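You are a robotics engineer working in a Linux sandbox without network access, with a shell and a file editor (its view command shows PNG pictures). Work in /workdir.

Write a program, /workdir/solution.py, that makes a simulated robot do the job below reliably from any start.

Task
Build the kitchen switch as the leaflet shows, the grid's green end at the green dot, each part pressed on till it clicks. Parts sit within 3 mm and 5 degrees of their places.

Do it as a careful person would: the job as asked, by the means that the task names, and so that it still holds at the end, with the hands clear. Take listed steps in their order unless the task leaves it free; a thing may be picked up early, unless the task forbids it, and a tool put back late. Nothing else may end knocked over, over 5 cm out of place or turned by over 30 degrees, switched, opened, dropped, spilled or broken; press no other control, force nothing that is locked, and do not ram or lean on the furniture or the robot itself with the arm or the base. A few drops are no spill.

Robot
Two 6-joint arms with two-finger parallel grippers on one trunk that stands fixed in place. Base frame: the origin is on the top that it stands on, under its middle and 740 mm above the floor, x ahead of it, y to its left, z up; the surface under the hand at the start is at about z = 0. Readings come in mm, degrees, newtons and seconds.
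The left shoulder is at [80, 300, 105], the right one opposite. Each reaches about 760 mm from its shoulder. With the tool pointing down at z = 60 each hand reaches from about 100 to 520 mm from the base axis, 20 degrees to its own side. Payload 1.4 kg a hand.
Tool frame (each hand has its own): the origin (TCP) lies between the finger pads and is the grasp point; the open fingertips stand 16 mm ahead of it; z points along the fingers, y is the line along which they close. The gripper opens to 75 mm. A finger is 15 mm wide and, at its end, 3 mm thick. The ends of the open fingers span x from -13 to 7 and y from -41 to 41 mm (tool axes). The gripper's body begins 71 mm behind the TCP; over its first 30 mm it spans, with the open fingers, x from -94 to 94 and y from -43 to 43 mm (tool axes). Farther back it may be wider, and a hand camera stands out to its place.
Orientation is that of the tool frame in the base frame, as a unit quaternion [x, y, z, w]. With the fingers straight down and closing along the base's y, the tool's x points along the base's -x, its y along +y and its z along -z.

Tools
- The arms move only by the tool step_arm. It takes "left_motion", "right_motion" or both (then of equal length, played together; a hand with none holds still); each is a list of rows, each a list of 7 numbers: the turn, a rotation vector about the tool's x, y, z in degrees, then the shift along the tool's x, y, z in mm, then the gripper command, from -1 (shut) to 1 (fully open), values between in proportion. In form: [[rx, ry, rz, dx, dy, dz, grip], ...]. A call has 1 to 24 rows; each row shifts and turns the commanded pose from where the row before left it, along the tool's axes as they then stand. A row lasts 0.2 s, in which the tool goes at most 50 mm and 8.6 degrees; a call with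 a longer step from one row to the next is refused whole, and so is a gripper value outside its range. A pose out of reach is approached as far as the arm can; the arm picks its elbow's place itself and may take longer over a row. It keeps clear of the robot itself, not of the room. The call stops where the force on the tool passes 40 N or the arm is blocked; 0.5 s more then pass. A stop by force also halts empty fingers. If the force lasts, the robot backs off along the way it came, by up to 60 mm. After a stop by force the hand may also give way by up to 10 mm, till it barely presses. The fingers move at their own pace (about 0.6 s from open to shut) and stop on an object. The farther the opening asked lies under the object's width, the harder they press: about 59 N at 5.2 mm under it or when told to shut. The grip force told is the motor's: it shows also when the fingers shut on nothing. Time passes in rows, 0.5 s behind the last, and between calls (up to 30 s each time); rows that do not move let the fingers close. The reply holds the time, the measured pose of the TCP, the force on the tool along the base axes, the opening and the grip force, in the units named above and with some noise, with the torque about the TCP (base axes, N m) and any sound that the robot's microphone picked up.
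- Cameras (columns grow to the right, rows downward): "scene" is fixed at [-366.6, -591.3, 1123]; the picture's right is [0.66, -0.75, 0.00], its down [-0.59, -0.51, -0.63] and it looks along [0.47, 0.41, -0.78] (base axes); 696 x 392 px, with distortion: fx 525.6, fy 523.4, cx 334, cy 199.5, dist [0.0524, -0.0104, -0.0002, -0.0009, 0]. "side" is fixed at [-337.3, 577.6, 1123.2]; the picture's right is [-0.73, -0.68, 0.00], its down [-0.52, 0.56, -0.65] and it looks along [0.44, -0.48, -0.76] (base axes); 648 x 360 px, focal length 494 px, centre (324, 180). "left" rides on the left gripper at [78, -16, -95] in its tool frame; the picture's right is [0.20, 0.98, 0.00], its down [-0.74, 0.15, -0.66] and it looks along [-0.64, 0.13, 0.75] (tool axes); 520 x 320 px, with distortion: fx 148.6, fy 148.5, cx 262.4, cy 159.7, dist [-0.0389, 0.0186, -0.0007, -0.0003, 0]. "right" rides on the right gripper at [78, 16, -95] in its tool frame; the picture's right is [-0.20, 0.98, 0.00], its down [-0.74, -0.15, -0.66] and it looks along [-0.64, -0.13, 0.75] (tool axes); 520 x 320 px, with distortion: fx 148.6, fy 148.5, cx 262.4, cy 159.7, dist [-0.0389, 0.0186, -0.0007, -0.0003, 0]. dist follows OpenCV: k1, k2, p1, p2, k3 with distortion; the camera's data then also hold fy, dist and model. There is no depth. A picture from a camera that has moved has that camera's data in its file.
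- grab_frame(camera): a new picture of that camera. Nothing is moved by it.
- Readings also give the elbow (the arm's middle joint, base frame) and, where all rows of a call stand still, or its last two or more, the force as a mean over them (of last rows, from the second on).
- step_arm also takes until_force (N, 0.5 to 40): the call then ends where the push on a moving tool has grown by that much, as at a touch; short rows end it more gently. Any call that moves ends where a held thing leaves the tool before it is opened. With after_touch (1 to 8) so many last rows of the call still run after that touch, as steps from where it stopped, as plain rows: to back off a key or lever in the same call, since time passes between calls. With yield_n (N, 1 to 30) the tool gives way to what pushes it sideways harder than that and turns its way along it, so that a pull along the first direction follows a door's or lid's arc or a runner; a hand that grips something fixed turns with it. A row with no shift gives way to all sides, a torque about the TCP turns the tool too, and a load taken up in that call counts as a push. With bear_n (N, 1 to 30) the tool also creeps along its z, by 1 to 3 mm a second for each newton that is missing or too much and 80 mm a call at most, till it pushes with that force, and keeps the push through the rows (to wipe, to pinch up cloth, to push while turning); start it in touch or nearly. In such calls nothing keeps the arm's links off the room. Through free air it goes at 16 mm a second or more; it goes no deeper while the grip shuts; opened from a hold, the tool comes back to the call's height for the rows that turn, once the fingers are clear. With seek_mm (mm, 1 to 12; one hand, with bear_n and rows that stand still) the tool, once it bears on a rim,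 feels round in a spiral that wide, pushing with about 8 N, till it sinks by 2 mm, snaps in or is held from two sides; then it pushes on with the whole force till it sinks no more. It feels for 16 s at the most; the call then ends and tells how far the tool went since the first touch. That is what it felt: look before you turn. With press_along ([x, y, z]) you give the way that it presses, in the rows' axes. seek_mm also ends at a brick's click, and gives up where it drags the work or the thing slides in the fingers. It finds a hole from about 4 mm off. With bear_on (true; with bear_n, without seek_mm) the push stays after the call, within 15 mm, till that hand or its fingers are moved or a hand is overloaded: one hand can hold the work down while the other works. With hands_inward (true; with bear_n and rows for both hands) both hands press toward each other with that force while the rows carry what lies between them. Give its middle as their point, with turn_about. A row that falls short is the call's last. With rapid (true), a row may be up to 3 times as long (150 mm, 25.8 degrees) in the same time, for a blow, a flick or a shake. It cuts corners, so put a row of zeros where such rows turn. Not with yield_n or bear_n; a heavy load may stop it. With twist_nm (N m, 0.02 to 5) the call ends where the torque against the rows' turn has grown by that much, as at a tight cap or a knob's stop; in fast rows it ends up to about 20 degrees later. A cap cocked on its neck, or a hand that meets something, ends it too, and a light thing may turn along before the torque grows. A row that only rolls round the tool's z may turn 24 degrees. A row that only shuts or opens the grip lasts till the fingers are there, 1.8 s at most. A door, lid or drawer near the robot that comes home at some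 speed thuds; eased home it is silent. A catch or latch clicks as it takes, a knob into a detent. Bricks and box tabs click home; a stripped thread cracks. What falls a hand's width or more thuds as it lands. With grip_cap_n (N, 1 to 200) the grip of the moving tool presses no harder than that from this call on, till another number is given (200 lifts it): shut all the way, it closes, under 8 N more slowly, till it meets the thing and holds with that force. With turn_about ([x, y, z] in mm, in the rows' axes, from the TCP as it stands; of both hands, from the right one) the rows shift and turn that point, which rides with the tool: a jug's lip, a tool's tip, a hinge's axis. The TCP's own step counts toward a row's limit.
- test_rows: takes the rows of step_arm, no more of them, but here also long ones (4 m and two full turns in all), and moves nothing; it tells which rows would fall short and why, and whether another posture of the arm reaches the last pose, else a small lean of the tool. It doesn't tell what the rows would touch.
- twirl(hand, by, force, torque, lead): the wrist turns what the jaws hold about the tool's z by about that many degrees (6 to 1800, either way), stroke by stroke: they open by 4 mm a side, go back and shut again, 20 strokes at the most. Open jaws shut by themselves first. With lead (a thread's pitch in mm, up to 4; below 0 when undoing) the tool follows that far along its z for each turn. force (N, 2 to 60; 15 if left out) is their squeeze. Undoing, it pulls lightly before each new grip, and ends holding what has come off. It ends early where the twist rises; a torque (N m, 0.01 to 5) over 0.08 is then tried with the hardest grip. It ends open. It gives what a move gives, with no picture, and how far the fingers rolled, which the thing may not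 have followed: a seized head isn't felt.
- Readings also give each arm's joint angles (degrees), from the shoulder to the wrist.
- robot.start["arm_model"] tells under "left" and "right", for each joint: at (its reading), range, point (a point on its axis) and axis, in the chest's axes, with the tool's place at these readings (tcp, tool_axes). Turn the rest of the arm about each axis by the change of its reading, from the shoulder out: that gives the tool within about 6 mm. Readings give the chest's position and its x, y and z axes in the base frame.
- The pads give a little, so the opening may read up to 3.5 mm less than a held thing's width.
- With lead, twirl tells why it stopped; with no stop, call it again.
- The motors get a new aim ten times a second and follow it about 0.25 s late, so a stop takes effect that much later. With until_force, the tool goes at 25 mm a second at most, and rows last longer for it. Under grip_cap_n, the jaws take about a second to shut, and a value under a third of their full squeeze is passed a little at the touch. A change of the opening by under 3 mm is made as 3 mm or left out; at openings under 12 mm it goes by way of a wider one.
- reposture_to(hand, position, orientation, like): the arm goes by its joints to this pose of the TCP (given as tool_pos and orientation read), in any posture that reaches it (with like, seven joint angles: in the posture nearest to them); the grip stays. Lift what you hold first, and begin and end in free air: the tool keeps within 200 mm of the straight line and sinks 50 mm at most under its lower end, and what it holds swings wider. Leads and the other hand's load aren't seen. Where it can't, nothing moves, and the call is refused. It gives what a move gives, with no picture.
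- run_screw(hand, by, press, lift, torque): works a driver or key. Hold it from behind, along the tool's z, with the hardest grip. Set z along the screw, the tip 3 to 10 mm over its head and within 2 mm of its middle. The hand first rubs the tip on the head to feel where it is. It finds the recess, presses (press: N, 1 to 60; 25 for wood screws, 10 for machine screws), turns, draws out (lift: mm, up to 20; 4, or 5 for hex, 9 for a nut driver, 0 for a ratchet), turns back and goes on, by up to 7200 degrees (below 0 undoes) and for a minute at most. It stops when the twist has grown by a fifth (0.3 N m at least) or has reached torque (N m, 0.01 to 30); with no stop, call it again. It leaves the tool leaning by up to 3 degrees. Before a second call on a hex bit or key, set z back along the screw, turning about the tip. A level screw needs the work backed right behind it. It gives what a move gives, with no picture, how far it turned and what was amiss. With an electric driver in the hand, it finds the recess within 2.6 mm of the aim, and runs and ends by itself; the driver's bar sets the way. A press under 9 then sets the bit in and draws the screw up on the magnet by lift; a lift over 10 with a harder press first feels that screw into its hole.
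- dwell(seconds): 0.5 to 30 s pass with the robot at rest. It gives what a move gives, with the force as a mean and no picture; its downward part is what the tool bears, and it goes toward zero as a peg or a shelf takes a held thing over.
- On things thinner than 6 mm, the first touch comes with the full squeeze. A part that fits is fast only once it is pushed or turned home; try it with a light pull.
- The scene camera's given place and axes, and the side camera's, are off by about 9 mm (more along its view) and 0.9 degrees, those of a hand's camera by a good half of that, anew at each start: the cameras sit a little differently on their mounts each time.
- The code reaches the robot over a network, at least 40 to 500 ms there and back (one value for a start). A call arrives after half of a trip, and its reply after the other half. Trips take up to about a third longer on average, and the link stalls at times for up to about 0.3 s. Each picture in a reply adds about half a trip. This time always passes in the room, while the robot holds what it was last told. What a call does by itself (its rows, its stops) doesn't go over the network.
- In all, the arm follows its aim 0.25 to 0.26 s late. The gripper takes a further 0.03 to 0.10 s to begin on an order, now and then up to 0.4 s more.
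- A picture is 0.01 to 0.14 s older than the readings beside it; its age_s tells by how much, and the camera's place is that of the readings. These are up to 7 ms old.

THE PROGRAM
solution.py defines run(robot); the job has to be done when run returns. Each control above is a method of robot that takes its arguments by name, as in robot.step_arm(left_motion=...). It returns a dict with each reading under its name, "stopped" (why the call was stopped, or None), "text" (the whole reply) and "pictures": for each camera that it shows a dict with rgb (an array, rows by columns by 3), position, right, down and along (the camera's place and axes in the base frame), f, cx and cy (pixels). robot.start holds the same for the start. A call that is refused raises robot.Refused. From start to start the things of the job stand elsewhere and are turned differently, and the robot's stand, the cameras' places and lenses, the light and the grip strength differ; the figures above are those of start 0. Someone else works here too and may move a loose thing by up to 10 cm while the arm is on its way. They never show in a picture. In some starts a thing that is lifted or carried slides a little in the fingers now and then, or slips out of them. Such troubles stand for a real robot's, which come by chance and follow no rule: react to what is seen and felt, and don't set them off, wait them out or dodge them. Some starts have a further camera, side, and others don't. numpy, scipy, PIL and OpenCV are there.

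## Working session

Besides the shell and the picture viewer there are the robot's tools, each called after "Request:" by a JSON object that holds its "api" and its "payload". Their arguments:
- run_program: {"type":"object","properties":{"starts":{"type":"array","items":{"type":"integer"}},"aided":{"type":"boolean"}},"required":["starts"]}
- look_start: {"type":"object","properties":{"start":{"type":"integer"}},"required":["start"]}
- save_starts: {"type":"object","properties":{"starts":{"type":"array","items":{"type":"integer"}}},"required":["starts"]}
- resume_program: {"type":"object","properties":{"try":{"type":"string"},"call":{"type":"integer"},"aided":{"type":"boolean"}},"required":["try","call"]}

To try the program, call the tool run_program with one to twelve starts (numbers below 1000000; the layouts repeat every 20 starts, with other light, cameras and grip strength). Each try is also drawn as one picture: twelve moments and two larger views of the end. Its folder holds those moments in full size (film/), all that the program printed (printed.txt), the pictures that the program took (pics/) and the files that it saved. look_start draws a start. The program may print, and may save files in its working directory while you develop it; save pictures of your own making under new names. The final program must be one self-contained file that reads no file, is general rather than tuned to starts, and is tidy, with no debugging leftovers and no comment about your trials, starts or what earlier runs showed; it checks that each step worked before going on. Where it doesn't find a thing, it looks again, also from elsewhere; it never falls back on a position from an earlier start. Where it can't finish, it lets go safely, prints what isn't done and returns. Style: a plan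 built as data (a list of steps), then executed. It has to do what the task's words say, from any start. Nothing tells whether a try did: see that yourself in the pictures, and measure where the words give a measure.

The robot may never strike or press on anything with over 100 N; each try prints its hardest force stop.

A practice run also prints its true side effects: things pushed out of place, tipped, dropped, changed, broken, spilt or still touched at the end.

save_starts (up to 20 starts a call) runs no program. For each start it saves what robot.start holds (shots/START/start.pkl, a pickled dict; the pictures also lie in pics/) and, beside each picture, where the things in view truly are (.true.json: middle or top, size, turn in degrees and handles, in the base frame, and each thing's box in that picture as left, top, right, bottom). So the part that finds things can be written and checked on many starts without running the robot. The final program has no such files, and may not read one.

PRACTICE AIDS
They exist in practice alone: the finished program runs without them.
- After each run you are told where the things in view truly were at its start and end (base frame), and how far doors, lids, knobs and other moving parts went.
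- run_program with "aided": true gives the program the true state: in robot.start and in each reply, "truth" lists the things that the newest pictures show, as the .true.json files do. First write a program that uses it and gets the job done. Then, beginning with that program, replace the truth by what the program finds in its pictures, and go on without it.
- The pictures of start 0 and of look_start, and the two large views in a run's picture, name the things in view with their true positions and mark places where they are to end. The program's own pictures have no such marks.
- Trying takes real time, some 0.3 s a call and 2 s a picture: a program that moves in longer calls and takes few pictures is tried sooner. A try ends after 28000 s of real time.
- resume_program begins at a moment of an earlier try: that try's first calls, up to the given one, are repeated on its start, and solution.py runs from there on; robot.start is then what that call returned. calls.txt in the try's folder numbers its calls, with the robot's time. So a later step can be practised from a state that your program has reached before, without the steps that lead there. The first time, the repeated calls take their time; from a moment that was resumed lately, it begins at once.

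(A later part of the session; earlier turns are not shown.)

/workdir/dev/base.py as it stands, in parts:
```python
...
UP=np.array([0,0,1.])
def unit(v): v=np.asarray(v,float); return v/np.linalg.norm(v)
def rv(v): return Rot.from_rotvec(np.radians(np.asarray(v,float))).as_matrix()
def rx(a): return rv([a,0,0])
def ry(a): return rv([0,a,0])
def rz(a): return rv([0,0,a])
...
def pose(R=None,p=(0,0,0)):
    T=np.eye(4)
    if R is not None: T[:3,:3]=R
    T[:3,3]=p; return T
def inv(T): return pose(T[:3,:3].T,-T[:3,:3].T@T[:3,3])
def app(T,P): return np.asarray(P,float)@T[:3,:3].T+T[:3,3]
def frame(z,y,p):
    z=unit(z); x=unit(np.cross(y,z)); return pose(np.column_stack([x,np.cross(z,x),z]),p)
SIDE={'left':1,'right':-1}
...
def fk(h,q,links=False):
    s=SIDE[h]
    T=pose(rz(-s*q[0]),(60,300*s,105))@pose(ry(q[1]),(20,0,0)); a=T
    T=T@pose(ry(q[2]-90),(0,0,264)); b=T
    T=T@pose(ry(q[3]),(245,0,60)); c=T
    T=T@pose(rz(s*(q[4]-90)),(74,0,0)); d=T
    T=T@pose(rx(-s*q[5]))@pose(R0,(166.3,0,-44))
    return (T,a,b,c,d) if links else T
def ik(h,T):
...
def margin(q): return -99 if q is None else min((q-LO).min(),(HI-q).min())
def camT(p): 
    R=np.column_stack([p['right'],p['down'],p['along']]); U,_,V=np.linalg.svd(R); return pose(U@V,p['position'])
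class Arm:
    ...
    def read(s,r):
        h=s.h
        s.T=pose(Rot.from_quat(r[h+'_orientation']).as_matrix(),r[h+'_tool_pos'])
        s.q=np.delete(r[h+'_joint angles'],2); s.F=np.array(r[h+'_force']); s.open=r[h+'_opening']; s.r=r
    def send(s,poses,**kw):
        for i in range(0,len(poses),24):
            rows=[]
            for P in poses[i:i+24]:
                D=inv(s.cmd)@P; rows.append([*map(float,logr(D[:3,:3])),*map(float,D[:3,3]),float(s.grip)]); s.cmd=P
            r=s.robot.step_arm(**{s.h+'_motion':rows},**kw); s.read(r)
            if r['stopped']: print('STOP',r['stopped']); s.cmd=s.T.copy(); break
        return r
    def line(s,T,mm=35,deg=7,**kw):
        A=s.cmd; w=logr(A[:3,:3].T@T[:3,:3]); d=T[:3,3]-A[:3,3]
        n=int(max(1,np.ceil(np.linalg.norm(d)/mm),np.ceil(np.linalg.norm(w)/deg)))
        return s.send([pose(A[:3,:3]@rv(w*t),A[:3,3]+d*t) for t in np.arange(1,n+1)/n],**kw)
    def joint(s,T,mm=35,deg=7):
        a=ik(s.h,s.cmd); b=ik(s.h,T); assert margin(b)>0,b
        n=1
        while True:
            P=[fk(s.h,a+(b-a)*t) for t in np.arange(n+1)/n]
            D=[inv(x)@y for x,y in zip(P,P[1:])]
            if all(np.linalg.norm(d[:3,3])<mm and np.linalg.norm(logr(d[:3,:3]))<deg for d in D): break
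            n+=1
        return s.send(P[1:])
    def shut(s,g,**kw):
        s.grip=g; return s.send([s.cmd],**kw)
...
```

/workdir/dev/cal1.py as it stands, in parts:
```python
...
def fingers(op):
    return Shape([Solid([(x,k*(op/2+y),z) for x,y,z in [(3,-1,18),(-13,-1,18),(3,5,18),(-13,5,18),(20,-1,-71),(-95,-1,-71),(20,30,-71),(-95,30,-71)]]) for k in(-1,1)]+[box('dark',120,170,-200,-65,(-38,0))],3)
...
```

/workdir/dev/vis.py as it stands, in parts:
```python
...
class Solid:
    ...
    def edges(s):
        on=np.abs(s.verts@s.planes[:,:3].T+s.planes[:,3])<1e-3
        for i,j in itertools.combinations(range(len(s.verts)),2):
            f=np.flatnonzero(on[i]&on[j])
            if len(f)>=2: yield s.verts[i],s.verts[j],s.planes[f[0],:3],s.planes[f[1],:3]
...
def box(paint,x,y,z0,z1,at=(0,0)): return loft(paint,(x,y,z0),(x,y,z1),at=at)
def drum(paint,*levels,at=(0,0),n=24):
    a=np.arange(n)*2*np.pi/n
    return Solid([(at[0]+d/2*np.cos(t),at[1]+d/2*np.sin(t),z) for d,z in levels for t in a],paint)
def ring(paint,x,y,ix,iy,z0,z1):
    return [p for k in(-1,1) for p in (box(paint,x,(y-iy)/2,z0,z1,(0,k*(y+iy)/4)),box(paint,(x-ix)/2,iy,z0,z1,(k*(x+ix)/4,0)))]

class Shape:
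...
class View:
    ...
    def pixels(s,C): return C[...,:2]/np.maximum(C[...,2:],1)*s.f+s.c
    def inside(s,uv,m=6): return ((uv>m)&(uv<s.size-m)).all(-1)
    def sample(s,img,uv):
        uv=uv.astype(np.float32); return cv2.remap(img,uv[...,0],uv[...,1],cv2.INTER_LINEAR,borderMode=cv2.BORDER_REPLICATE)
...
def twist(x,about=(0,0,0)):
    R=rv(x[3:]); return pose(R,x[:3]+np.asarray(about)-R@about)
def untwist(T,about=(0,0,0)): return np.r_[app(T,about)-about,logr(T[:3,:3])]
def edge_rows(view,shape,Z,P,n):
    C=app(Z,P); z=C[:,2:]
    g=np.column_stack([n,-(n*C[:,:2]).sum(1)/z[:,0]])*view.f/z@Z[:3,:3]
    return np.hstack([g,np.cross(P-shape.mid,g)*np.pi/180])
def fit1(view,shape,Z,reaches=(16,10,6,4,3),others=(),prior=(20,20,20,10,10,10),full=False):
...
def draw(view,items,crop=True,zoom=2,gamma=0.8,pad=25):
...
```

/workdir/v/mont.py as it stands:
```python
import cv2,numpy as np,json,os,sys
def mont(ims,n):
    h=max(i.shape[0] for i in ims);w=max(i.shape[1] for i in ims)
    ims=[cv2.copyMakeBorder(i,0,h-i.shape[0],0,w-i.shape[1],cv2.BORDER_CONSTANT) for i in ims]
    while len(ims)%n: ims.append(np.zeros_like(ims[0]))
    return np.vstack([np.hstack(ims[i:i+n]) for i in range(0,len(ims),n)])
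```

View /workdir/v/a.png

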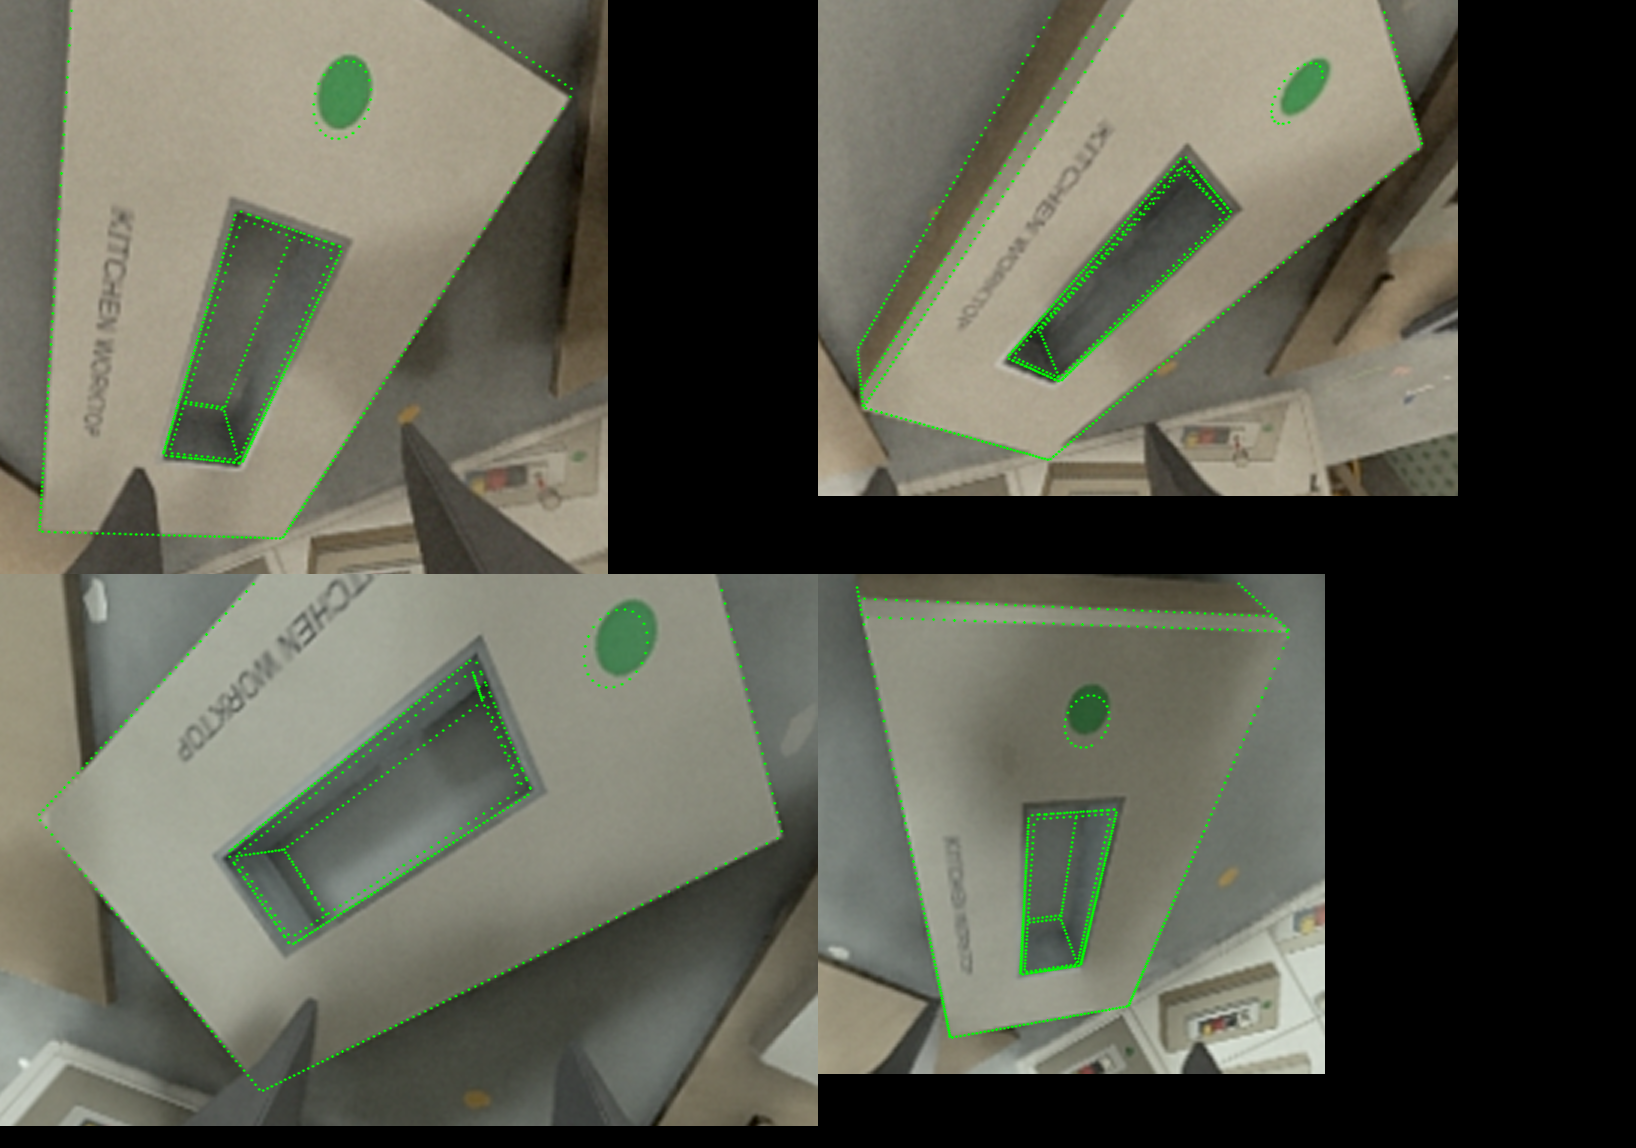

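```bash
cd /workdir; cat > dev/dims.py <<'E'
from vis import *
from scipy.spatial import cKDTree
def allpts(sh,ks=None):
    out=[];kk=[];i=0
    for p in sh.solids:
        for a,b,_,_ in p.edges():
            k=max(1,int(round(np.linalg.norm(b-a)/sh.step))) if ks is None else ks[i]; i+=1
            kk.append(k); out+= [a+(b-a)*t for t in (np.arange(k)+.5)/k]
    return np.array(out),kk
def fitdims(make,par,free,obs,iters=4,reaches=(5,4,3),sig=1.5,quiet=False):
    """obs: list of [view,Z,others]"""
    par=dict(par)
    for it in range(iters):
        sh=make(**par); A,ks=allpts(sh); tree=cKDTree(A)
        dP=np.stack([(allpts(make(**{**par,k:par[k]+2e-5}),ks)[0]-A)/2e-5 for k in free],-1)
        S=np.eye(len(free))/sig**2; b=np.zeros(len(free)); sc=[]
        for o in obs:
            o[1],s_,d=fit1(o[0],sh,o[1],reaches,o[2],full=True); sc.append(s_)
            if d is None: continue
            J=edge_rows(o[0],sh,o[1],d['P'],d['n']); K=np.einsum('ni,nik->nk',J[:,:3],dP[tree.query(d['P'])[1]])
            e=((d['m']-o[0].pixels(app(o[1],d['P'])))*d['n']).sum(1); w=d['w']
            Hi=np.linalg.inv(J.T@(J*w[:,None])+np.eye(6)*1e-3); JK=J.T@(K*w[:,None])
            S+=K.T@(K*w[:,None])-JK.T@Hi@JK; b+=K.T@(w*e)-JK.T@Hi@(J.T@(w*e))
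        x=np.linalg.solve(S,b)
        for k,dx in zip(free,x): par[k]+=dx
    if not quiet: print('score',np.mean(sc).round(3),' '.join(f'{k}={par[k]:.2f}({s:.2f})' for k,s in zip(free,np.sqrt(np.diag(np.linalg.inv(S))))))
    return par
def ortho(view,Z,o,u,v,w,h,res=5):
    a,b=np.meshgrid(np.arange(-w/2,w/2,1/res),np.arange(h/2,-h/2,-1/res))
    P=np.asarray(o)+a[...,None]*np.asarray(u)+b[...,None]*np.asarray(v)
    uv=view.pixels(app(Z,P)); return view.sample(view.img,uv)*view.inside(uv)[...,None]
E
cat > dev/cal2.py <<'E'
import sys,pickle;sys.path[:0]=['dev','v']
from dims import *
from cal1 import fingers
def block(ox=112,oy=44,ix=106.5,iy=38,dx=-91,dd=18,top=33,X=230,Y=140,floor=8):
    return Shape(ring('beige',X,Y,ox,oy,top,45)+ring('wood',X,Y,ox,oy,0,top)+ring('grey',ox,oy,ix,iy,0,45)+[box('grey',ix,iy,0,floor),drum('green',(dd,45),(dd,45.1),at=(dx,0))],3)
if __name__=='__main__':
  old=pickle.load(open('dev/cal1.pkl','rb')); B=block(); res={}
  for s in (0,8,17):
    log,tr=pickle.load(open(f'runs/004_start{s}/log.pkl','rb')); obs=[];keys=[]
    b=tr['switch mounting block']; TB=pose(rz(b['yaw']),(*b['centre'][:2],0))
    for i,e in enumerate(log):
        if e['tag']!='cal': continue
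        v=View(e['p']); oth=[(fingers(e['open']),inv(v.T)@e['T'])]; Z0=inv(v.T)@TB
        Z,sc=fit1(v,B,old[s,i][0],(10,8,6,4,3),oth)
        if sc<0.5: Z,sc=max([(Z,sc)]+[fit1(v,B,pose(rv([a,c,0]))@Z0,(24,16,10,8,6,4,3),oth) for a in(-3,0,3) for c in(-3,0,3)],key=lambda r:r[1])
        obs.append([v,Z,oth]);keys.append(i)
    par=fitdims(block,dict(ox=112,oy=44,ix=106.5,iy=38,dx=-91,dd=18,top=33,Y=140,floor=8),'ox oy ix iy dx dd top Y floor'.split(),obs,iters=5)
    Bf=block(**par)
    for i,o in zip(keys,obs): res[s,i]=fit1(o[0],Bf,o[1],(4,3,3),o[2],full=True)
    print(np.array([res[s,i][1] for i in keys]))
  pickle.dump(res,open('dev/cal2.pkl','wb'))
E
time python3 dev/cal2.py
```

```text
score 0.659 ox=111.82(0.05) oy=45.54(0.02) ix=106.93(0.06) iy=39.59(0.03) dx=-91.96(0.03) dd=15.49(0.04) top=31.56(0.05) Y=139.75(0.03) floor=7.06(0.15)
[0.78 0.65 0.75 0.66 0.63 0.65 0.66 0.68 0.43 0.65 0.74 0.59 0.59 0.57 0.51 0.56 0.77 0.79 0.74 0.74 0.7  0.64 0.76 0.7  0.72 0.63 0.68 0.65 0.7  0.73 0.7
 0.74 0.53 0.74 0.75 0.61 0.66 0.61 0.53 0.74 0.56 0.63 0.58 0.59 0.79 0.68 0.61 0.57]
score 0.639 ox=111.88(0.04) oy=45.30(0.02) ix=106.41(0.06) iy=39.40(0.03) dx=-91.82(0.07) dd=14.89(0.09) top=31.60(0.05) Y=139.44(0.03) floor=8.11(0.14)
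[0.76 0.65 0.68 0.68 0.71 0.59 0.61 0.6  0.48 0.68 0.74 0.74 0.39 0.57 0.46 0.68 0.74 0.81 0.69 0.64 0.52 0.79 0.72 0.74 0.6  0.69 0.52 0.56 0.63 0.74 0.72
 0.63 0.67 0.57 0.67 0.56 0.63 0.55 0.71 0.58 0.65 0.63 0.62 0.56 0.51 0.76 0.65 0.66]
score 0.614 ox=112.14(0.05) oy=45.14(0.02) ix=106.47(0.06) iy=39.35(0.03) dx=-91.94(0.06) dd=14.88(0.08) top=31.53(0.05) Y=139.34(0.03) floor=7.99(0.14)
[0.65 0.39 0.59 0.45 0.52 0.63 0.54 0.43 0.57 0.41 0.59 0.73 0.61 0.58 0.51 0.57 0.56 0.55 0.57 0.72 0.71 0.48 0.53 0.52 0.63 0.72 0.72 0.7  0.74 0.61 0.61
 0.71 0.74 0.76 0.68 0.7  0.62 0.72 0.74 0.68 0.6  0.72 0.61 0.71 0.68 0.58 0.66 0.49]
real	0m43.970s
user	0m44.493s
sys	0m0.838s
```

```bash
cd /workdir; cat > dev/cal3.py <<'E'
import sys,pickle;sys.path[:0]=['dev','v']
from vis import *
from scipy.optimize import least_squares
res=pickle.load(open('dev/cal2.pkl','rb'))
def axes(h,q):
    T,a,b,c,d=fk(h,q,True); s=SIDE[h]
    O=[np.array([60,300*s,105.]),a[:3,3],b[:3,3],c[:3,3],d[:3,3],d[:3,3]]
    A=[-s*UP,a[:3,1],b[:3,1],c[:3,1],s*d[:3,2],-s*d[:3,0]]
    return T,np.array(O),np.array(A),(a,b,c,d)
def grav(h,q):
    T,O,A,(a,b,c,d)=axes(h,q)
    m=[(1,1.2,app(a,(0,0,132))),(2,1.0,app(b,(122,0,50))),(3,0.45,app(c,(60,0,50))),(4,0.4,app(d,(35,0,0))),(5,0.7,app(T,(-38,0,-80)))]
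    return np.array([sum(A[j]@np.cross(p-O[j],(0,0,-9.81*k))/1000 for l,k,p in m if l>=j) for j in range(6)])
def load(s,h):
    log,tr=pickle.load(open(f'runs/004_start{s}/log.pkl','rb')); D=[]; prev=None
    for i,e in enumerate(log):
        if e['h']!=h: continue
        q=ik(h,e['T'])
        if e['tag']=='cal' and res[s,i][1]>0.5:
            D.append(dict(q=q,dq=q-prev,g=grav(h,q),X=inv(e['T'])@camT(e['p']),Z=res[s,i][0],H=res[s,i][2]['H'],qc=ik(h,e['cmd']),tq=e['tq'],F=e['F']))
        prev=q
    return D,tr['switch mounting block']
if __name__=='__main__':
 mid=np.array([0,0,22.5])
 for s in (0,8,17):
  for h in SIDE:
    D,b=load(s,h); TB=pose(rz(b['yaw']),(*b['centre'][:2],0))
    for mode in (0,1,2):
      def r(x,show=False):
        out=[]
        for d in D:
            dq=x[:6]+(mode>0)*x[6:12]*d['g']+(mode>1)*(x[12:18]*np.tanh(d['g']/0.05)+x[18:24]*np.sign(d['dq']))
            Z=inv(fk(h,d['q']+dq)@twist(x[24:30],d['X'][:3,3])@d['X'])@TB@twist(x[30:36])
            out.append(untwist(inv(d['Z'])@Z,mid))
        out=np.array(out)
        if show: return out
        return np.r_[(out/[.5,.5,.5,.25,.25,.25]).ravel(),x[:24]/3,x[24:27]/4,x[27:30]/.5,x[30:36]/[.3,.3,.1,.02,.02,.3]]
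      x=least_squares(r,np.zeros(36),loss='soft_l1').x; o=r(x,True)
      print(s,h,mode,'rms',np.sqrt((o**2).mean(0)),'med',np.median(abs(o),0))
      if mode>0: print('    off',x[:6],'k',x[6:12],*(['bg',x[12:18],'bd',x[18:24]] if mode>1 else []),'cam',x[24:30])
E
time python3 dev/cal3.py
```

```text
0 left 0 rms [1.19 0.96 1.18 0.54 0.57 0.34] med [0.57 0.79 0.8  0.4  0.24 0.3 ]
0 left 1 rms [1.04 0.96 1.1  0.52 0.59 0.34] med [0.38 0.6  0.8  0.4  0.22 0.31]
    off [-0.73  0.19 -3.16  0.76 -0.44  0.43] k [0.   0.03 0.49 0.57 0.4  1.92] cam [ 1.57 -3.15  7.    0.    0.87  0.05]
0 left 2 rms [1.06 0.73 1.03 0.46 0.54 0.17] med [0.49 0.44 0.57 0.23 0.22 0.12]
    off [-0.69  0.01 -1.55  0.52 -0.42  0.64] k [ 0.    0.07  0.43  0.43 -0.17 -0.01] bg [-0.    0.01 -1.55  0.53  0.13 -0.27] bd [-0.15 -0.09 -0.01 -0.06 -0.17 -0.27] cam [ 1.86 -2.99  7.22 -0.    0.81  0.09]
0 right 0 rms [1.78 0.76 1.06 0.59 0.49 0.44] med [0.92 0.37 0.43 0.4  0.35 0.39]
0 right 1 rms [1.73 0.72 1.01 0.65 0.39 0.43] med [0.84 0.41 0.54 0.45 0.25 0.4 ]
    off [ 2.68 -1.89  4.35 -3.16  4.16  2.34] k [ 0.    0.13 -0.5   0.97  1.53  1.72] cam [ 2.38 -2.73  4.    0.25  0.63  0.17]
0 right 2 rms [1.56 0.66 1.04 0.6  0.37 0.23] med [0.77 0.31 0.61 0.41 0.19 0.13]
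    off [ 2.75 -0.95  1.86 -3.75  4.24  2.43] k [-0.    0.15 -0.39  0.88  1.28 -0.  ] bg [-0.   -0.95  1.86  0.54  0.01  0.17] bd [-0.13 -0.04  0.01 -0.05 -0.11 -0.3 ] cam [ 2.22 -3.11  3.54  0.17  0.64  0.17]
8 left 0 rms [1.3  1.   1.12 0.46 0.59 0.38] med [0.82 0.76 0.98 0.3  0.31 0.27]
8 left 1 rms [1.14 1.03 1.15 0.44 0.54 0.38] med [0.91 1.01 0.97 0.31 0.29 0.27]
    off [-1.81  1.1  -2.65  2.8  -2.12 -1.19] k [-0.    0.02  0.32  0.43  0.32  0.75] cam [-8.38  1.49  5.28  0.89  0.52 -0.17]
8 left 2 rms [1.22 0.74 1.17 0.38 0.57 0.26] med [0.47 0.48 0.64 0.25 0.31 0.18]
    off [-1.73  0.36 -0.67  1.44 -2.07 -1.19] k [ 0.    0.09  0.05  0.47 -0.46 -0.01] bg [ 0.    0.36 -0.67  1.43  0.23 -0.26] bd [-0.19 -0.11  0.05 -0.05 -0.04 -0.17] cam [-8.12  1.58  4.92  0.91  0.55 -0.18]
8 right 0 rms [1.78 0.72 1.61 0.8  0.99 0.25] med [0.98 0.51 0.7  0.3  0.29 0.12]
8 right 1 rms [1.79 0.69 1.18 0.76 1.04 0.25] med [0.87 0.59 0.63 0.2  0.26 0.13]
    off [ 0.14 -2.3   0.79 -1.33 -0.3   1.08] k [-0.    0.18  0.13  0.34  1.2   0.98] cam [-5.15  2.41  6.05 -0.32  1.42  0.03]
8 right 2 rms [1.54 0.53 1.28 0.74 0.99 0.18] med [0.92 0.26 0.63 0.24 0.18 0.11]
    off [ 0.16 -1.01  0.7  -2.9  -0.27  1.02] k [-0.    0.16 -0.01  0.45  2.3  -0.  ] bg [ 0.   -1.01  0.7   1.59 -0.15  0.11] bd [-0.15 -0.01  0.03 -0.   -0.15 -0.08] cam [-4.8   2.18  6.02 -0.38  1.38  0.04]
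17 left 0 rms [1.3  0.91 1.68 0.48 0.38 0.39] med [0.73 0.4  1.22 0.23 0.31 0.29]
17 left 1 rms [1.3  0.88 1.19 0.57 0.46 0.38] med [0.67 0.43 0.93 0.37 0.42 0.32]
    off [ 2.64 -1.74  1.65 -3.33  3.28  0.23] k [-0.    0.16 -0.    0.41  0.43  2.87] cam [ 0.56 -2.39 -9.34  0.53  0.49  0.06]
17 left 2 rms [1.22 0.89 1.12 0.51 0.42 0.21] med [0.55 0.48 0.96 0.28 0.33 0.1 ]
    off [ 2.75 -0.79  1.47 -2.02  3.4   0.37] k [-0.    0.14 -0.17  0.49  0.15 -0.04] bg [ 0.   -0.79  1.47 -1.7   0.02 -0.43] bd [-0.12 -0.13 -0.15 -0.09 -0.16 -0.31] cam [  0.46  -2.03 -10.79   0.54   0.45   0.  ]
17 right 0 rms [1.16 1.26 0.73 0.51 0.79 0.41] med [0.85 0.45 0.55 0.24 0.46 0.3 ]
17 right 1 rms [1.16 1.21 0.74 0.54 0.75 0.41] med [0.9  0.42 0.38 0.13 0.36 0.3 ]
    off [-0.06  1.42  1.02  0.98  2.21 -1.69] k [ 0.   -0.11 -0.29  0.54 -0.32 -0.07] cam [-11.11   1.76  12.11  -0.68   0.49  -0.1 ]
17 right 2 rms [1.02 0.93 0.81 0.48 0.66 0.25] med [0.5  0.34 0.41 0.12 0.29 0.14]
    off [-0.05  0.66 -0.45  0.4   2.27 -1.57] k [-0.   -0.07  0.01  0.3  -1.13 -0.02] bg [-0.    0.66 -0.45  0.88  0.16 -0.24] bd [-0.18 -0.02  0.05 -0.03 -0.16 -0.36] cam [-10.91   1.6   12.43  -0.75   0.4   -0.11]
real	0m45.534s
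user	0m45.548s
sys	0m0.136s
```

```bash
cd /workdir; cat > dev/cal4.py <<'E'
import sys,pickle;sys.path[:0]=['dev','v']
from cal3 import *
from cal2 import block
from mont import mont
B=block(112.3,45.4,106.4,39.4,-92,15,31.5,230,139.6,8)
s,h=8,'right'
log,tr=pickle.load(open(f'runs/004_start{s}/log.pkl','rb'))
idx=[i for i,e in enumerate(log) if e['h']==h and e['tag']=='cal' and res[s,i][1]>0.5]
D,b=load(s,h); TB=pose(rz(b['yaw']),(*b['centre'][:2],0)); mid=np.array([0,0,22.5])
def pred(x,d): return inv(fk(h,d['q']+x[:6]+x[6:12]*d['g']+x[18:24]*np.sign(d['dq']))@twist(x[24:30],d['X'][:3,3])@d['X'])@TB@twist(x[30:36])
def r(x,show=False):
    out=np.array([untwist(inv(d['Z'])@pred(x,d),mid) for d in D])
    return out if show else np.r_[(out/[.5,.5,.5,.25,.25,.25]).ravel(),x[:24]/3,x[24:27]/4,x[27:30]/.5,x[30:36]/[.3,.3,.1,.02,.02,.3]]
x=least_squares(r,np.zeros(36),loss='cauchy').x; o=r(x,True)
for i,oo,d in zip(idx,o,D): print(i,round(res[s,i][1],2),oo,np.sqrt(np.diag(np.linalg.inv(d['H']))))
w=np.argsort(-np.linalg.norm(o[:,3:],axis=1))[:4]
cv2.imwrite('v/a.png',mont([draw(View(log[idx[k]]['p']),[(B,D[k]['Z']),(B,pred(x,D[k]))],zoom=1.5) for k in w],2))
E
python3 dev/cal4.py
```

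```text
12 0.76 [-2.48 -0.32 -0.1   0.09 -0.01  0.07] [0.07 0.05 0.1  0.14 0.07 0.05]
13 0.65 [ 0.17 -0.03  0.89  0.23 -0.02  0.14] [0.07 0.07 0.11 0.09 0.1  0.05]
14 0.68 [-0.1  -0.44  2.11 -0.33  0.44 -0.08] [0.06 0.05 0.1  0.12 0.08 0.04]
15 0.68 [-3.16 -0.88 -1.17 -0.38 -0.03  0.27] [0.11 0.09 0.16 0.18 0.09 0.05]
16 0.71 [-2.25  0.16 -0.15  1.24 -0.16  0.08] [0.13 0.06 0.12 0.1  0.08 0.04]
17 0.59 [-0.43  0.73  0.32  0.06 -0.02  0.1 ] [0.08 0.03 0.07 0.05 0.08 0.03]
18 0.61 [ 2.38 -0.92 -0.96 -0.15 -0.06  0.07] [0.05 0.05 0.09 0.1  0.08 0.04]
19 0.6 [-0.08  0.08  0.32  0.15  0.03  0.21] [0.09 0.05 0.07 0.06 0.1  0.04]
21 0.68 [ 1.81 -2.2  -0.42  0.74  0.01  0.01] [0.08 0.09 0.17 0.18 0.14 0.05]
22 0.74 [-2.54 -0.22 -0.08  0.14  0.16 -0.14] [0.08 0.06 0.14 0.17 0.09 0.05]
23 0.74 [ 2.34 -0.02  0.16 -0.31  0.1   0.04] [0.07 0.06 0.15 0.11 0.09 0.04]
25 0.57 [ 0.19 -0.68  2.89  0.24  0.38 -0.35] [0.12 0.15 0.15 0.09 0.18 0.14]
27 0.68 [0.09 0.32 1.48 0.37 0.19 0.38] [0.03 0.08 0.1  0.08 0.05 0.03]
28 0.74 [ 0.02  0.38 -0.22 -0.01  0.47 -0.2 ] [0.04 0.06 0.12 0.19 0.07 0.05]
29 0.81 [ 1.13  0.35  0.31  0.04  0.51 -0.26] [0.03 0.06 0.13 0.19 0.07 0.04]
30 0.69 [ 0.22  0.2  -0.5   0.16  0.5  -0.15] [0.07 0.04 0.07 0.12 0.09 0.03]
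31 0.64 [-2.64  0.53  3.77 -0.07  0.08 -0.13] [0.08 0.08 0.11 0.08 0.08 0.06]
32 0.52 [ 1.48 -1.07  3.13 -3.04 -4.29  0.13] [0.08 0.06 0.17 0.13 0.15 0.04]
33 0.79 [-3.53  0.13 -0.1   0.06  0.09 -0.24] [0.07 0.05 0.1  0.13 0.08 0.05]
34 0.72 [ 0.05  0.17 -0.76  0.24  0.19 -0.07] [0.06 0.04 0.06 0.08 0.06 0.03]
35 0.74 [-0.48 -0.09  1.26 -0.07  0.44 -0.07] [0.07 0.04 0.1  0.09 0.08 0.04]
```

View /workdir/v/a.png

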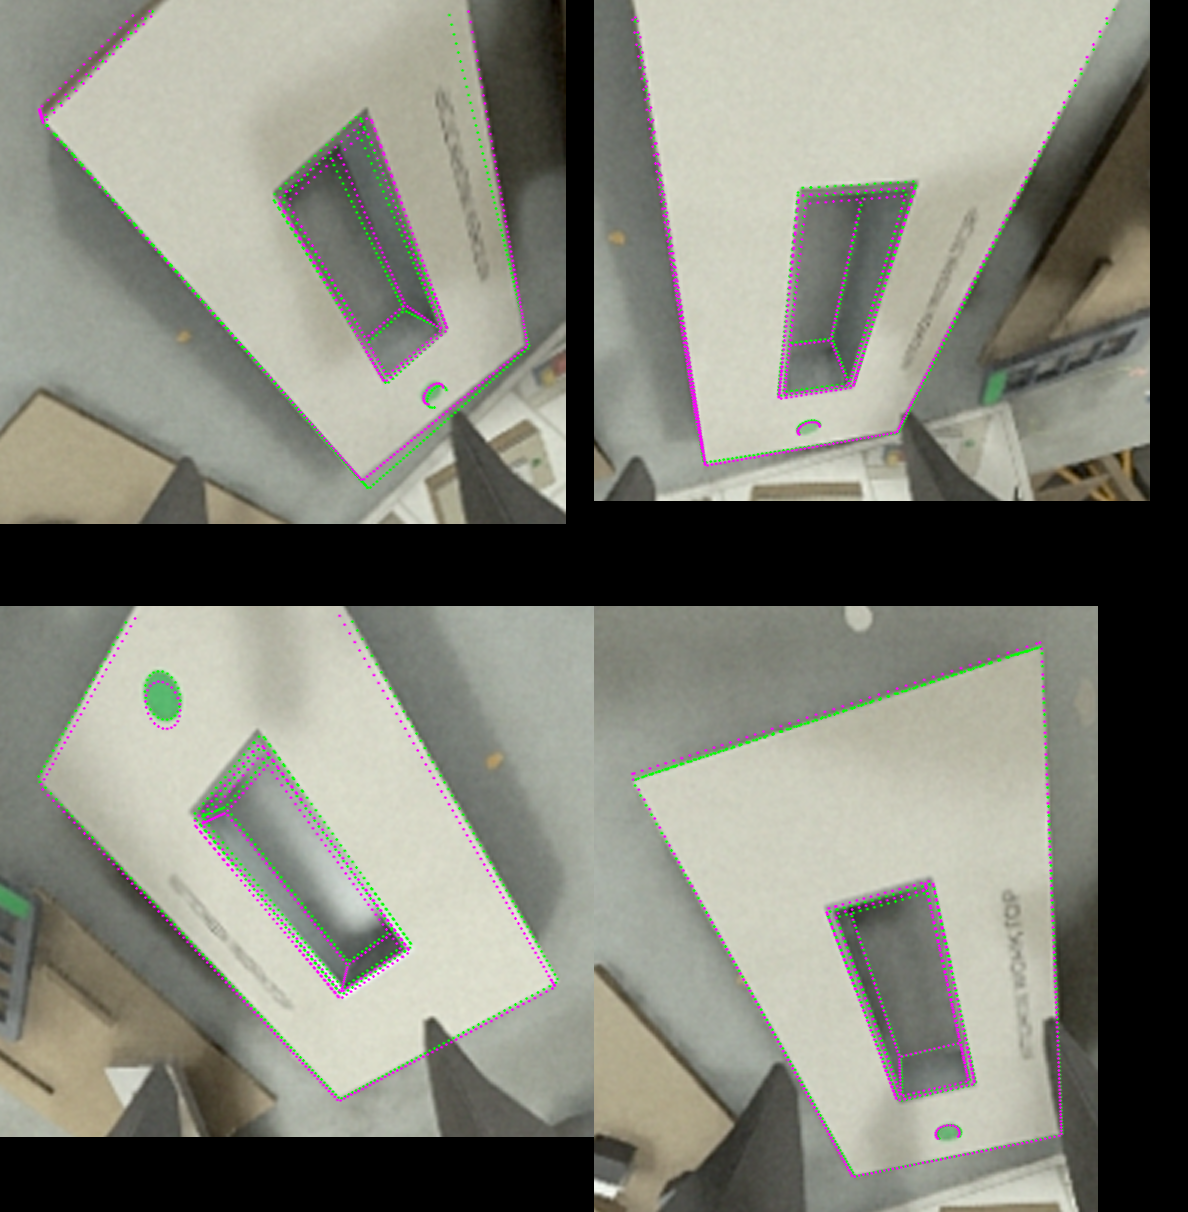

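```bash
cd /workdir; cat > dev/cal5.py <<'E'
import sys,pickle;sys.path[:0]=['dev','v']
from cal3 import *
from cal1 import fingers
from cal2 import block
B=block(112.3,45.4,106.4,39.4,-92,15,31.5,230,139.6,8)
L=B.lines; k=(L[0][:,2]>44.9)&~((abs(L[0][:,0])<53.5)&(abs(L[0][:,1])<20)); B.lines=tuple(a[k] for a in L)
mid=B.mid
for s,h in ((8,'right'),(0,'left')):
  log,tr=pickle.load(open(f'runs/004_start{s}/log.pkl','rb'))
  idx=[i for i,e in enumerate(log) if e['h']==h and e['tag']=='cal' and res[s,i][1]>0.5]
  D,b=load(s,h); TB=pose(rz(b['yaw']),(*b['centre'][:2],0))
  X0=np.median([d['X'] for d in D],0); U,_,V=np.linalg.svd(X0[:3,:3]); X0[:3,:3]=U@V
  def pred(x,d): return inv(fk(h,d['q']+x[:6]+x[6:12]*d['g']+x[12:18]*np.tanh(d['g']/.03)*[0,0,0,0,1,1]+x[18:24]*np.sign(d['dq']))@twist(x[24:30],d['X'][:3,3])@d['X'])@TB@twist(x[30:36])
  def r(x,show=False):
    out=np.array([untwist(inv(d['Z'])@pred(x,d),mid) for d in D])
    return out if show else np.r_[(out/[.5,.5,.5,.25,.25,.25]).ravel(),x[:24]/3,x[24:27]/6,x[27:30]/.5,x[30:36]/[.3,.3,.1,.02,.02,.3]]
  x=least_squares(r,np.zeros(36),loss='soft_l1').x
  for it in range(2):
   for i,d in zip(idx,D):
    e=log[i];v=View(e['p']); oth=[(fingers(e['open']),inv(v.T)@e['T'])]
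    d['Z'],d['sc']=max([fit1(v,B,Z,(8,6,4,3,3),oth) for Z in (d['Z'],pred(x,d))],key=lambda r:r[1])
   x=least_squares(r,x,loss='soft_l1').x
  o=r(x,True); print(x.reshape(6,6))
  for i,oo,d in zip(idx,o,D): print(i,round(d['sc'],2),oo,'drift',untwist(d['X']@inv(X0))[:3],'dq',d['dq'].round(),log[i]['p']['age_s'])
E
python3 dev/cal5.py
```

```text
[[ 0.25 -1.66  2.   -1.17 -0.21  1.03]
 [ 0.    0.13 -0.15  0.42  1.37  0.02]
 [-0.   -0.   -0.   -0.   -0.03  0.3 ]
 [-0.15 -0.02  0.05 -0.01 -0.13 -0.12]
 [-3.23  2.31  6.51 -0.33  0.93  0.07]
 [-0.11 -0.11  0.   -0.01 -0.04  0.34]]
12 0.89 [ 0.35 -0.16  0.46  0.04  0.3   0.07] drift [0.72 2.38 0.07] dq [ 44.  -0.   2. -15.  -1.  51.] 0.019
13 0.84 [0.45 0.26 0.21 0.14 0.14 0.01] drift [ 0.68 -0.4  -0.26] dq [ -1.  -0.  -7.   5.  -6. -59.] 0.033
14 0.77 [-0.56 -0.75  1.71 -0.58  0.55 -0.08] drift [0.49 0.27 0.07] dq [-7. 15. -9. 11. -2. 83.] 0.031
15 0.81 [-0.82 -0.19 -0.51 -0.06 -0.4   0.07] drift [-1.15  0.78  0.85] dq [ 12. -37.  32. -22.  16. -18.] 0.039
16 0.85 [-2.37 -0.25 -1.7  -0.02 -0.22  0.24] drift [ 0.22 -1.08  0.27] dq [  3.   3.  -1.  -1.   5. -13.] 0.016
17 0.69 [-0.31  0.74 -0.04  0.22  0.24  0.06] drift [-0.46  0.21 -0.07] dq [  1.  21. -15.   3. -13. -77.] 0.014
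18 0.74 [ 1.67 -0.63 -0.62  0.17  0.45  0.07] drift [-0.88 -0.42  0.69] dq [  4.  -1.   1.   1.  -6. -57.] 0.038
19 0.69 [0.05 0.26 0.02 0.3  0.1  0.17] drift [0.36 1.16 0.16] dq [-9. -1. -3.  2.  1. 46.] 0.016
21 0.8 [ 0.88 -0.89 -0.36  0.69  0.15  0.03] drift [-1.76 -1.    0.32] dq [ -7. -10.   2.  -2. -16. -58.] 0.021
22 0.88 [ 0.47 -0.19  0.2   0.13  0.42 -0.06] drift [0.69 0.47 0.29] dq [-13.   3.   1.  -3.   2. 150.] 0.014
23 0.85 [ 1.61  0.39 -1.01  0.43  0.45  0.06] drift [-0.11  1.52  0.71] dq [12. -5.  6. -0.  5. 30.] 0.044
25 0.63 [ 0.01 -0.12  1.35  0.43  0.12 -0.09] drift [-0.68  0.09 -0.4 ] dq [  -5.   -2.   -0.   -1.  -15. -104.] 0.043
27 0.82 [-0.2   0.2   0.7   0.07  0.25  0.23] drift [0.55 1.51 0.12] dq [-24.  -9.   4.  -6. -19.  90.] 0.029
28 0.87 [ 0.28 -0.01 -0.37 -0.19  0.36 -0.15] drift [ 2.69 -2.96  0.16] dq [  3.  19. -33.  29.   4.  39.] 0.027
29 0.89 [ 0.63  0.38 -0.1   0.07  0.49 -0.32] drift [ 1.17  0.62 -0.96] dq [-0.  5. -4.  2. -6.  1.] 0.024
30 0.79 [ 0.13  1.03 -0.47  0.43  0.46 -0.11] drift [-0.47 -1.01 -0.12] dq [  12.   11.  -12.   -0.   11. -109.] 0.022
31 0.75 [-2.04  0.1   3.22 -0.08  0.2  -0.3 ] drift [ 0.1   2.   -0.21] dq [-33.  -5.  16.  -5. -34.  46.] 0.034
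32 0.89 [ 0.22 -0.17  0.32 -0.    0.17  0.32] drift [-0.75  1.22  0.56] dq [ 13. -44.  38. -21.  22.  72.] 0.042
33 0.88 [-3.71  0.06 -0.31 -0.09 -0.15 -0.21] drift [ 3.32 -1.86 -0.78] dq [  1.  41. -40.  24.  -2. -26.] 0.026
34 0.83 [-0.09  0.41 -0.62  0.53  0.3  -0.02] drift [-0.   -0.2  -0.22] dq [  23.   -3.    9.  -13.   10. -104.] 0.024
35 0.83 [-0.34 -0.03  0.78 -0.22  0.4  -0.21] drift [1.25 1.67 0.09] dq [-27.   3. -12.  11. -17.  75.] 0.029
[[-0.83  1.   -1.35  0.93 -0.56  0.49]
 [ 0.   -0.05  0.18 -0.01  0.11 -0.03]
 [-0.   -0.    0.   -0.   -0.06  0.2 ]
 [-0.14 -0.06 -0.09 -0.15 -0.17 -0.32]
 [ 2.57 -3.67  7.35 -0.07  0.41  0.03]
 [-0.15  0.   -0.01 -0.01 -0.    0.21]]
36 0.75 [ 0.03 -1.47  0.26  0.37 -0.25  0.09] drift [ 0.48  0.34 -0.11] dq [ 34.  22. -26.   1. -15.  36.] 0.115
37 0.73 [-0.88  0.   -0.02  0.35  0.18  0.01] drift [0.65 1.94 0.61] dq [ 20. -12.   6.  -7.  17. -32.] 0.126
38 0.7 [ 0.61 -0.56 -0.54 -0.4  -0.05 -0.02] drift [-0.71 -0.18  0.02] dq [ -3. -18.  19. -10. -10. -54.] 0.126
39 0.66 [-0.37 -0.26  0.14 -0.18 -0.09 -0.05] drift [ 0.58 -0.91 -0.12] dq [-1.  5.  0. -2.  4. 14.] 0.122
40 0.78 [-0.65  0.43 -0.43  0.16  0.17 -0.27] drift [ 0.58 -1.69 -1.05] dq [ 24.  12. -13.   9.  23. -27.] 0.101
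41 0.68 [ 0.39 -0.17  0.22  0.1  -0.08  0.15] drift [ 0.37  0.56 -0.57] dq [-29. -13.  18. -14. -18. 101.] 0.1
42 0.72 [ 0.4   0.42 -0.23 -0.27  0.15 -0.1 ] drift [ 0.68  0.12 -0.48] dq [ 21.   3.  -5.   3.  15. -78.] 0.117
43 0.77 [ 0.27 -1.55  0.05 -0.09 -0.26  0.  ] drift [ 5.49 -4.51 -1.38] dq [ -5.  23. -34.  18.  -1.   9.] 0.099
44 0.63 [0.41 0.93 1.22 0.66 0.02 0.12] drift [-2.05 -1.68  2.57] dq [-14. -21.  24.  -3. -26. -56.] 0.099
45 0.79 [-0.26 -1.07  0.72  0.49 -0.28 -0.13] drift [-0.7   1.11  0.08] dq [  0.  16. -12.  -0.   9. 137.] 0.098
46 0.8 [ 0.06  0.24 -1.11  0.44  0.02 -0.05] drift [-0.54 -0.17 -0.05] dq [  19.    0.    6.   -2.   25. -112.] 0.107
47 0.7 [-0.17 -0.07  1.05  0.43 -0.23  0.02] drift [-3.59 -0.16  0.57] dq [-13. -28.  20.  -7. -24. -36.] 0.115
48 0.69 [-1.39  0.77 -0.44  0.11 -0.21 -0.16] drift [ 1.17  0.71 -0.73] dq [ 19.  19. -24.  13.  29. 113.] 0.099
49 0.66 [ 2.19  0.18 -0.32 -0.15  0.37  0.31] drift [ 1.73 -0.06 -0.86] dq [-17.  15. -12.   4. -11.   4.] 0.105
50 0.74 [ 0.37 -1.82  0.03  0.46  0.04  0.13] drift [-1.84 -0.74  0.36] dq [   7.  -18.   19.   -5.   -3. -112.] 0.101
51 0.77 [ 0.06  0.08  0.5   0.14  0.14 -0.06] drift [ 0.04 -1.55 -0.21] dq [-16.   7.  -0. -11. -29.  68.] 0.117
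52 0.66 [ 1.1   0.51 -0.65  0.28  0.1  -0.06] drift [-1.3   1.07 -0.09] dq [ 11. -22.  19.  -4.  28.  76.] 0.12
53 0.7 [ 0.21 -1.18 -0.87 -0.24 -0.05 -0.13] drift [ 0.75 -0.42 -0.66] dq [-12.  18. -30.  21. -19. -86.] 0.102
54 0.77 [-1.93  0.27 -0.07 -0.04  0.11 -0.13] drift [-3.59  0.7   0.09] dq [ 11. -10.  27. -22.  16.  39.] 0.11
55 0.67 [-0.67  0.13  1.14  0.31  0.17  0.17] drift [-0.39 -1.83 -0.24] dq [-13.   6. -14.   7. -19. -56.] 0.12
56 0.87 [-0.75  0.21  0.04  0.19 -0.15 -0.03] drift [-1.25  0.65 -0.27] dq [ -0.  -7.  13.  -0.   7. 108.] 0.105
57 0.77 [1.09 0.79 0.25 0.18 0.44 0.01] drift [1.29 0.72 0.38] dq [  0.  10. -17.   9.  -8. -63.] 0.118
58 0.65 [ 0.11 -1.58 -1.08 -0.6  -0.18 -0.08] drift [ 1.17  0.43 -0.25] dq [ 15.  -3.  -1.   1.  16. -32.] 0.128
59 0.62 [-0.03  0.43  1.73  0.55  0.38  0.24] drift [-1.77 -1.82  0.61] dq [-11.   4.  -5.   3. -14. -44.] 0.126
```

```bash
cd /workdir; python3 - <<'E'
s=open('dev/base.py').read()
s=s.replace("""            P=[fk(s.h,a+(b-a)*t) for t in np.arange(n+1)/n]
""","""            P=[fk(s.h,a+(b-a)*t) for t in (1-np.cos(np.pi*np.arange(n+1)/n))/2]
""").replace("        n=1\n        while True","        n=3\n        while True").replace("return s.send(P[1:])","return s.send(P[1:]+[P[-1]]*2)")
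open('dev/base.py','w').write(s)
E
cat > solution.py <<'E'
import sys,pickle,time;sys.path.insert(0,'/workdir/dev')
from base import *
def run(robot):
    t0=time.time()
    R=Arm(robot,'right');L=Arm(robot,'left')
    tr={t['name']:t for t in robot.start['truth']}
    log=[]
    X={A.h:inv(A.T)@camT(robot.start['pictures'][A.h]) for A in (R,L)}
    def snap(A,tag):
        p=A.snap(); log.append(dict(h=A.h,p=p,T=A.T.copy(),q=A.q.copy(),cmd=A.cmd.copy(),F=A.F,open=A.open,tag=tag,tq=A.r[A.h+'_wrist_torque'],X=X[A.h]))
    for A in (R,L):
        A.line(pose(A.cmd[:3,:3],A.cmd[:3,3]+(-60,0,10)))
    c=np.array(tr['switch mounting block']['centre'])+(0,0,22)
    rng=np.random.default_rng(2)
    def safe(A,T,zmin=92):
        q=ik(A.h,T)
        if margin(q)<4: return False
        a=ik(A.h,A.cmd)
        for t in np.linspace(0,1,12):
            U=fk(A.h,a+(q-a)*t)
            pts=app(U,[(x,y,z) for x in(-94,94) for y in(-60,60) for z in(-71,-130)])
            if U[2,3]<zmin or pts[:,2].min()<zmin-25 or pts[:,0].max()>545+0.3*(zmin-92) or (U[0,3]>455 and abs(U[1,3])<260): return False
        return True
    for A in (R,L):
        n=0
        while n<20:
            a0=np.degrees(np.arctan2(c[1]-300*SIDE[A.h],c[0]-60))
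            Rm=rz(a0+rng.uniform(-100,100))@ry(rng.uniform(-35,45))@rx(rng.uniform(-30,30))@np.diag([-1,1,-1.])
            cam=np.array([78,-16*SIDE[A.h],-95]); d=Rm@unit((-0.42,0,1))
            T=pose(Rm,c-d*rng.uniform(165,250)-Rm@cam+np.r_[rng.uniform(-30,30,2),0])
            if not safe(A,T): continue
            A.joint(T); snap(A,'cal'); n+=1
        a0=np.degrees(np.arctan2(c[1]-300*SIDE[A.h],c[0]-60))
        A.joint(pose(rz(a0)@np.diag([-1,1,-1.]),c+(0,0,42)))
        for g in (1,.3,-.2,-.6,-1,1): A.shut(g); A.send([A.cmd]*2); snap(A,'open')
        A.line(pose(A.cmd[:3,:3],A.cmd[:3,3]+(0,0,30)))
        A.joint(frame((0,0,-1),(0,1,0),(330,SIDE[A.h]*330,110)))
        for nm in (['dimmer module','black switch module','red switch module','fuse module','fuse carrier','dimmer knob'] if A is R else ['switch grid','switch cover plate']):
          p=np.array(tr[nm]['centre']); n=0
          for k in range(400):
            a0=np.degrees(np.arctan2(p[1]-300*SIDE[A.h],p[0]-60))
            Rm=rz(a0+rng.uniform(-110,110))@ry(rng.uniform(-35,0))@rx(rng.uniform(-25,25))@np.diag([-1,1,-1.])
            d=Rm@unit((-rng.uniform(.15,.4),0,1)); T=pose(Rm,p-d*(rng.uniform(115,150) if A is R else rng.uniform(140,170))-Rm@cam)
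            if T[2,3]>72 and safe(A,T,68): A.joint(T); snap(A,nm); n+=1
            if n==(3 if A is R else 5): break
        A.joint(frame((0,0,-1),(0,1,0),(330,SIDE[A.h]*330,130)))
    pickle.dump((log,tr),open('log.pkl','wb'))
    print(time.time()-t0)
E
```

```text
(no output)
```

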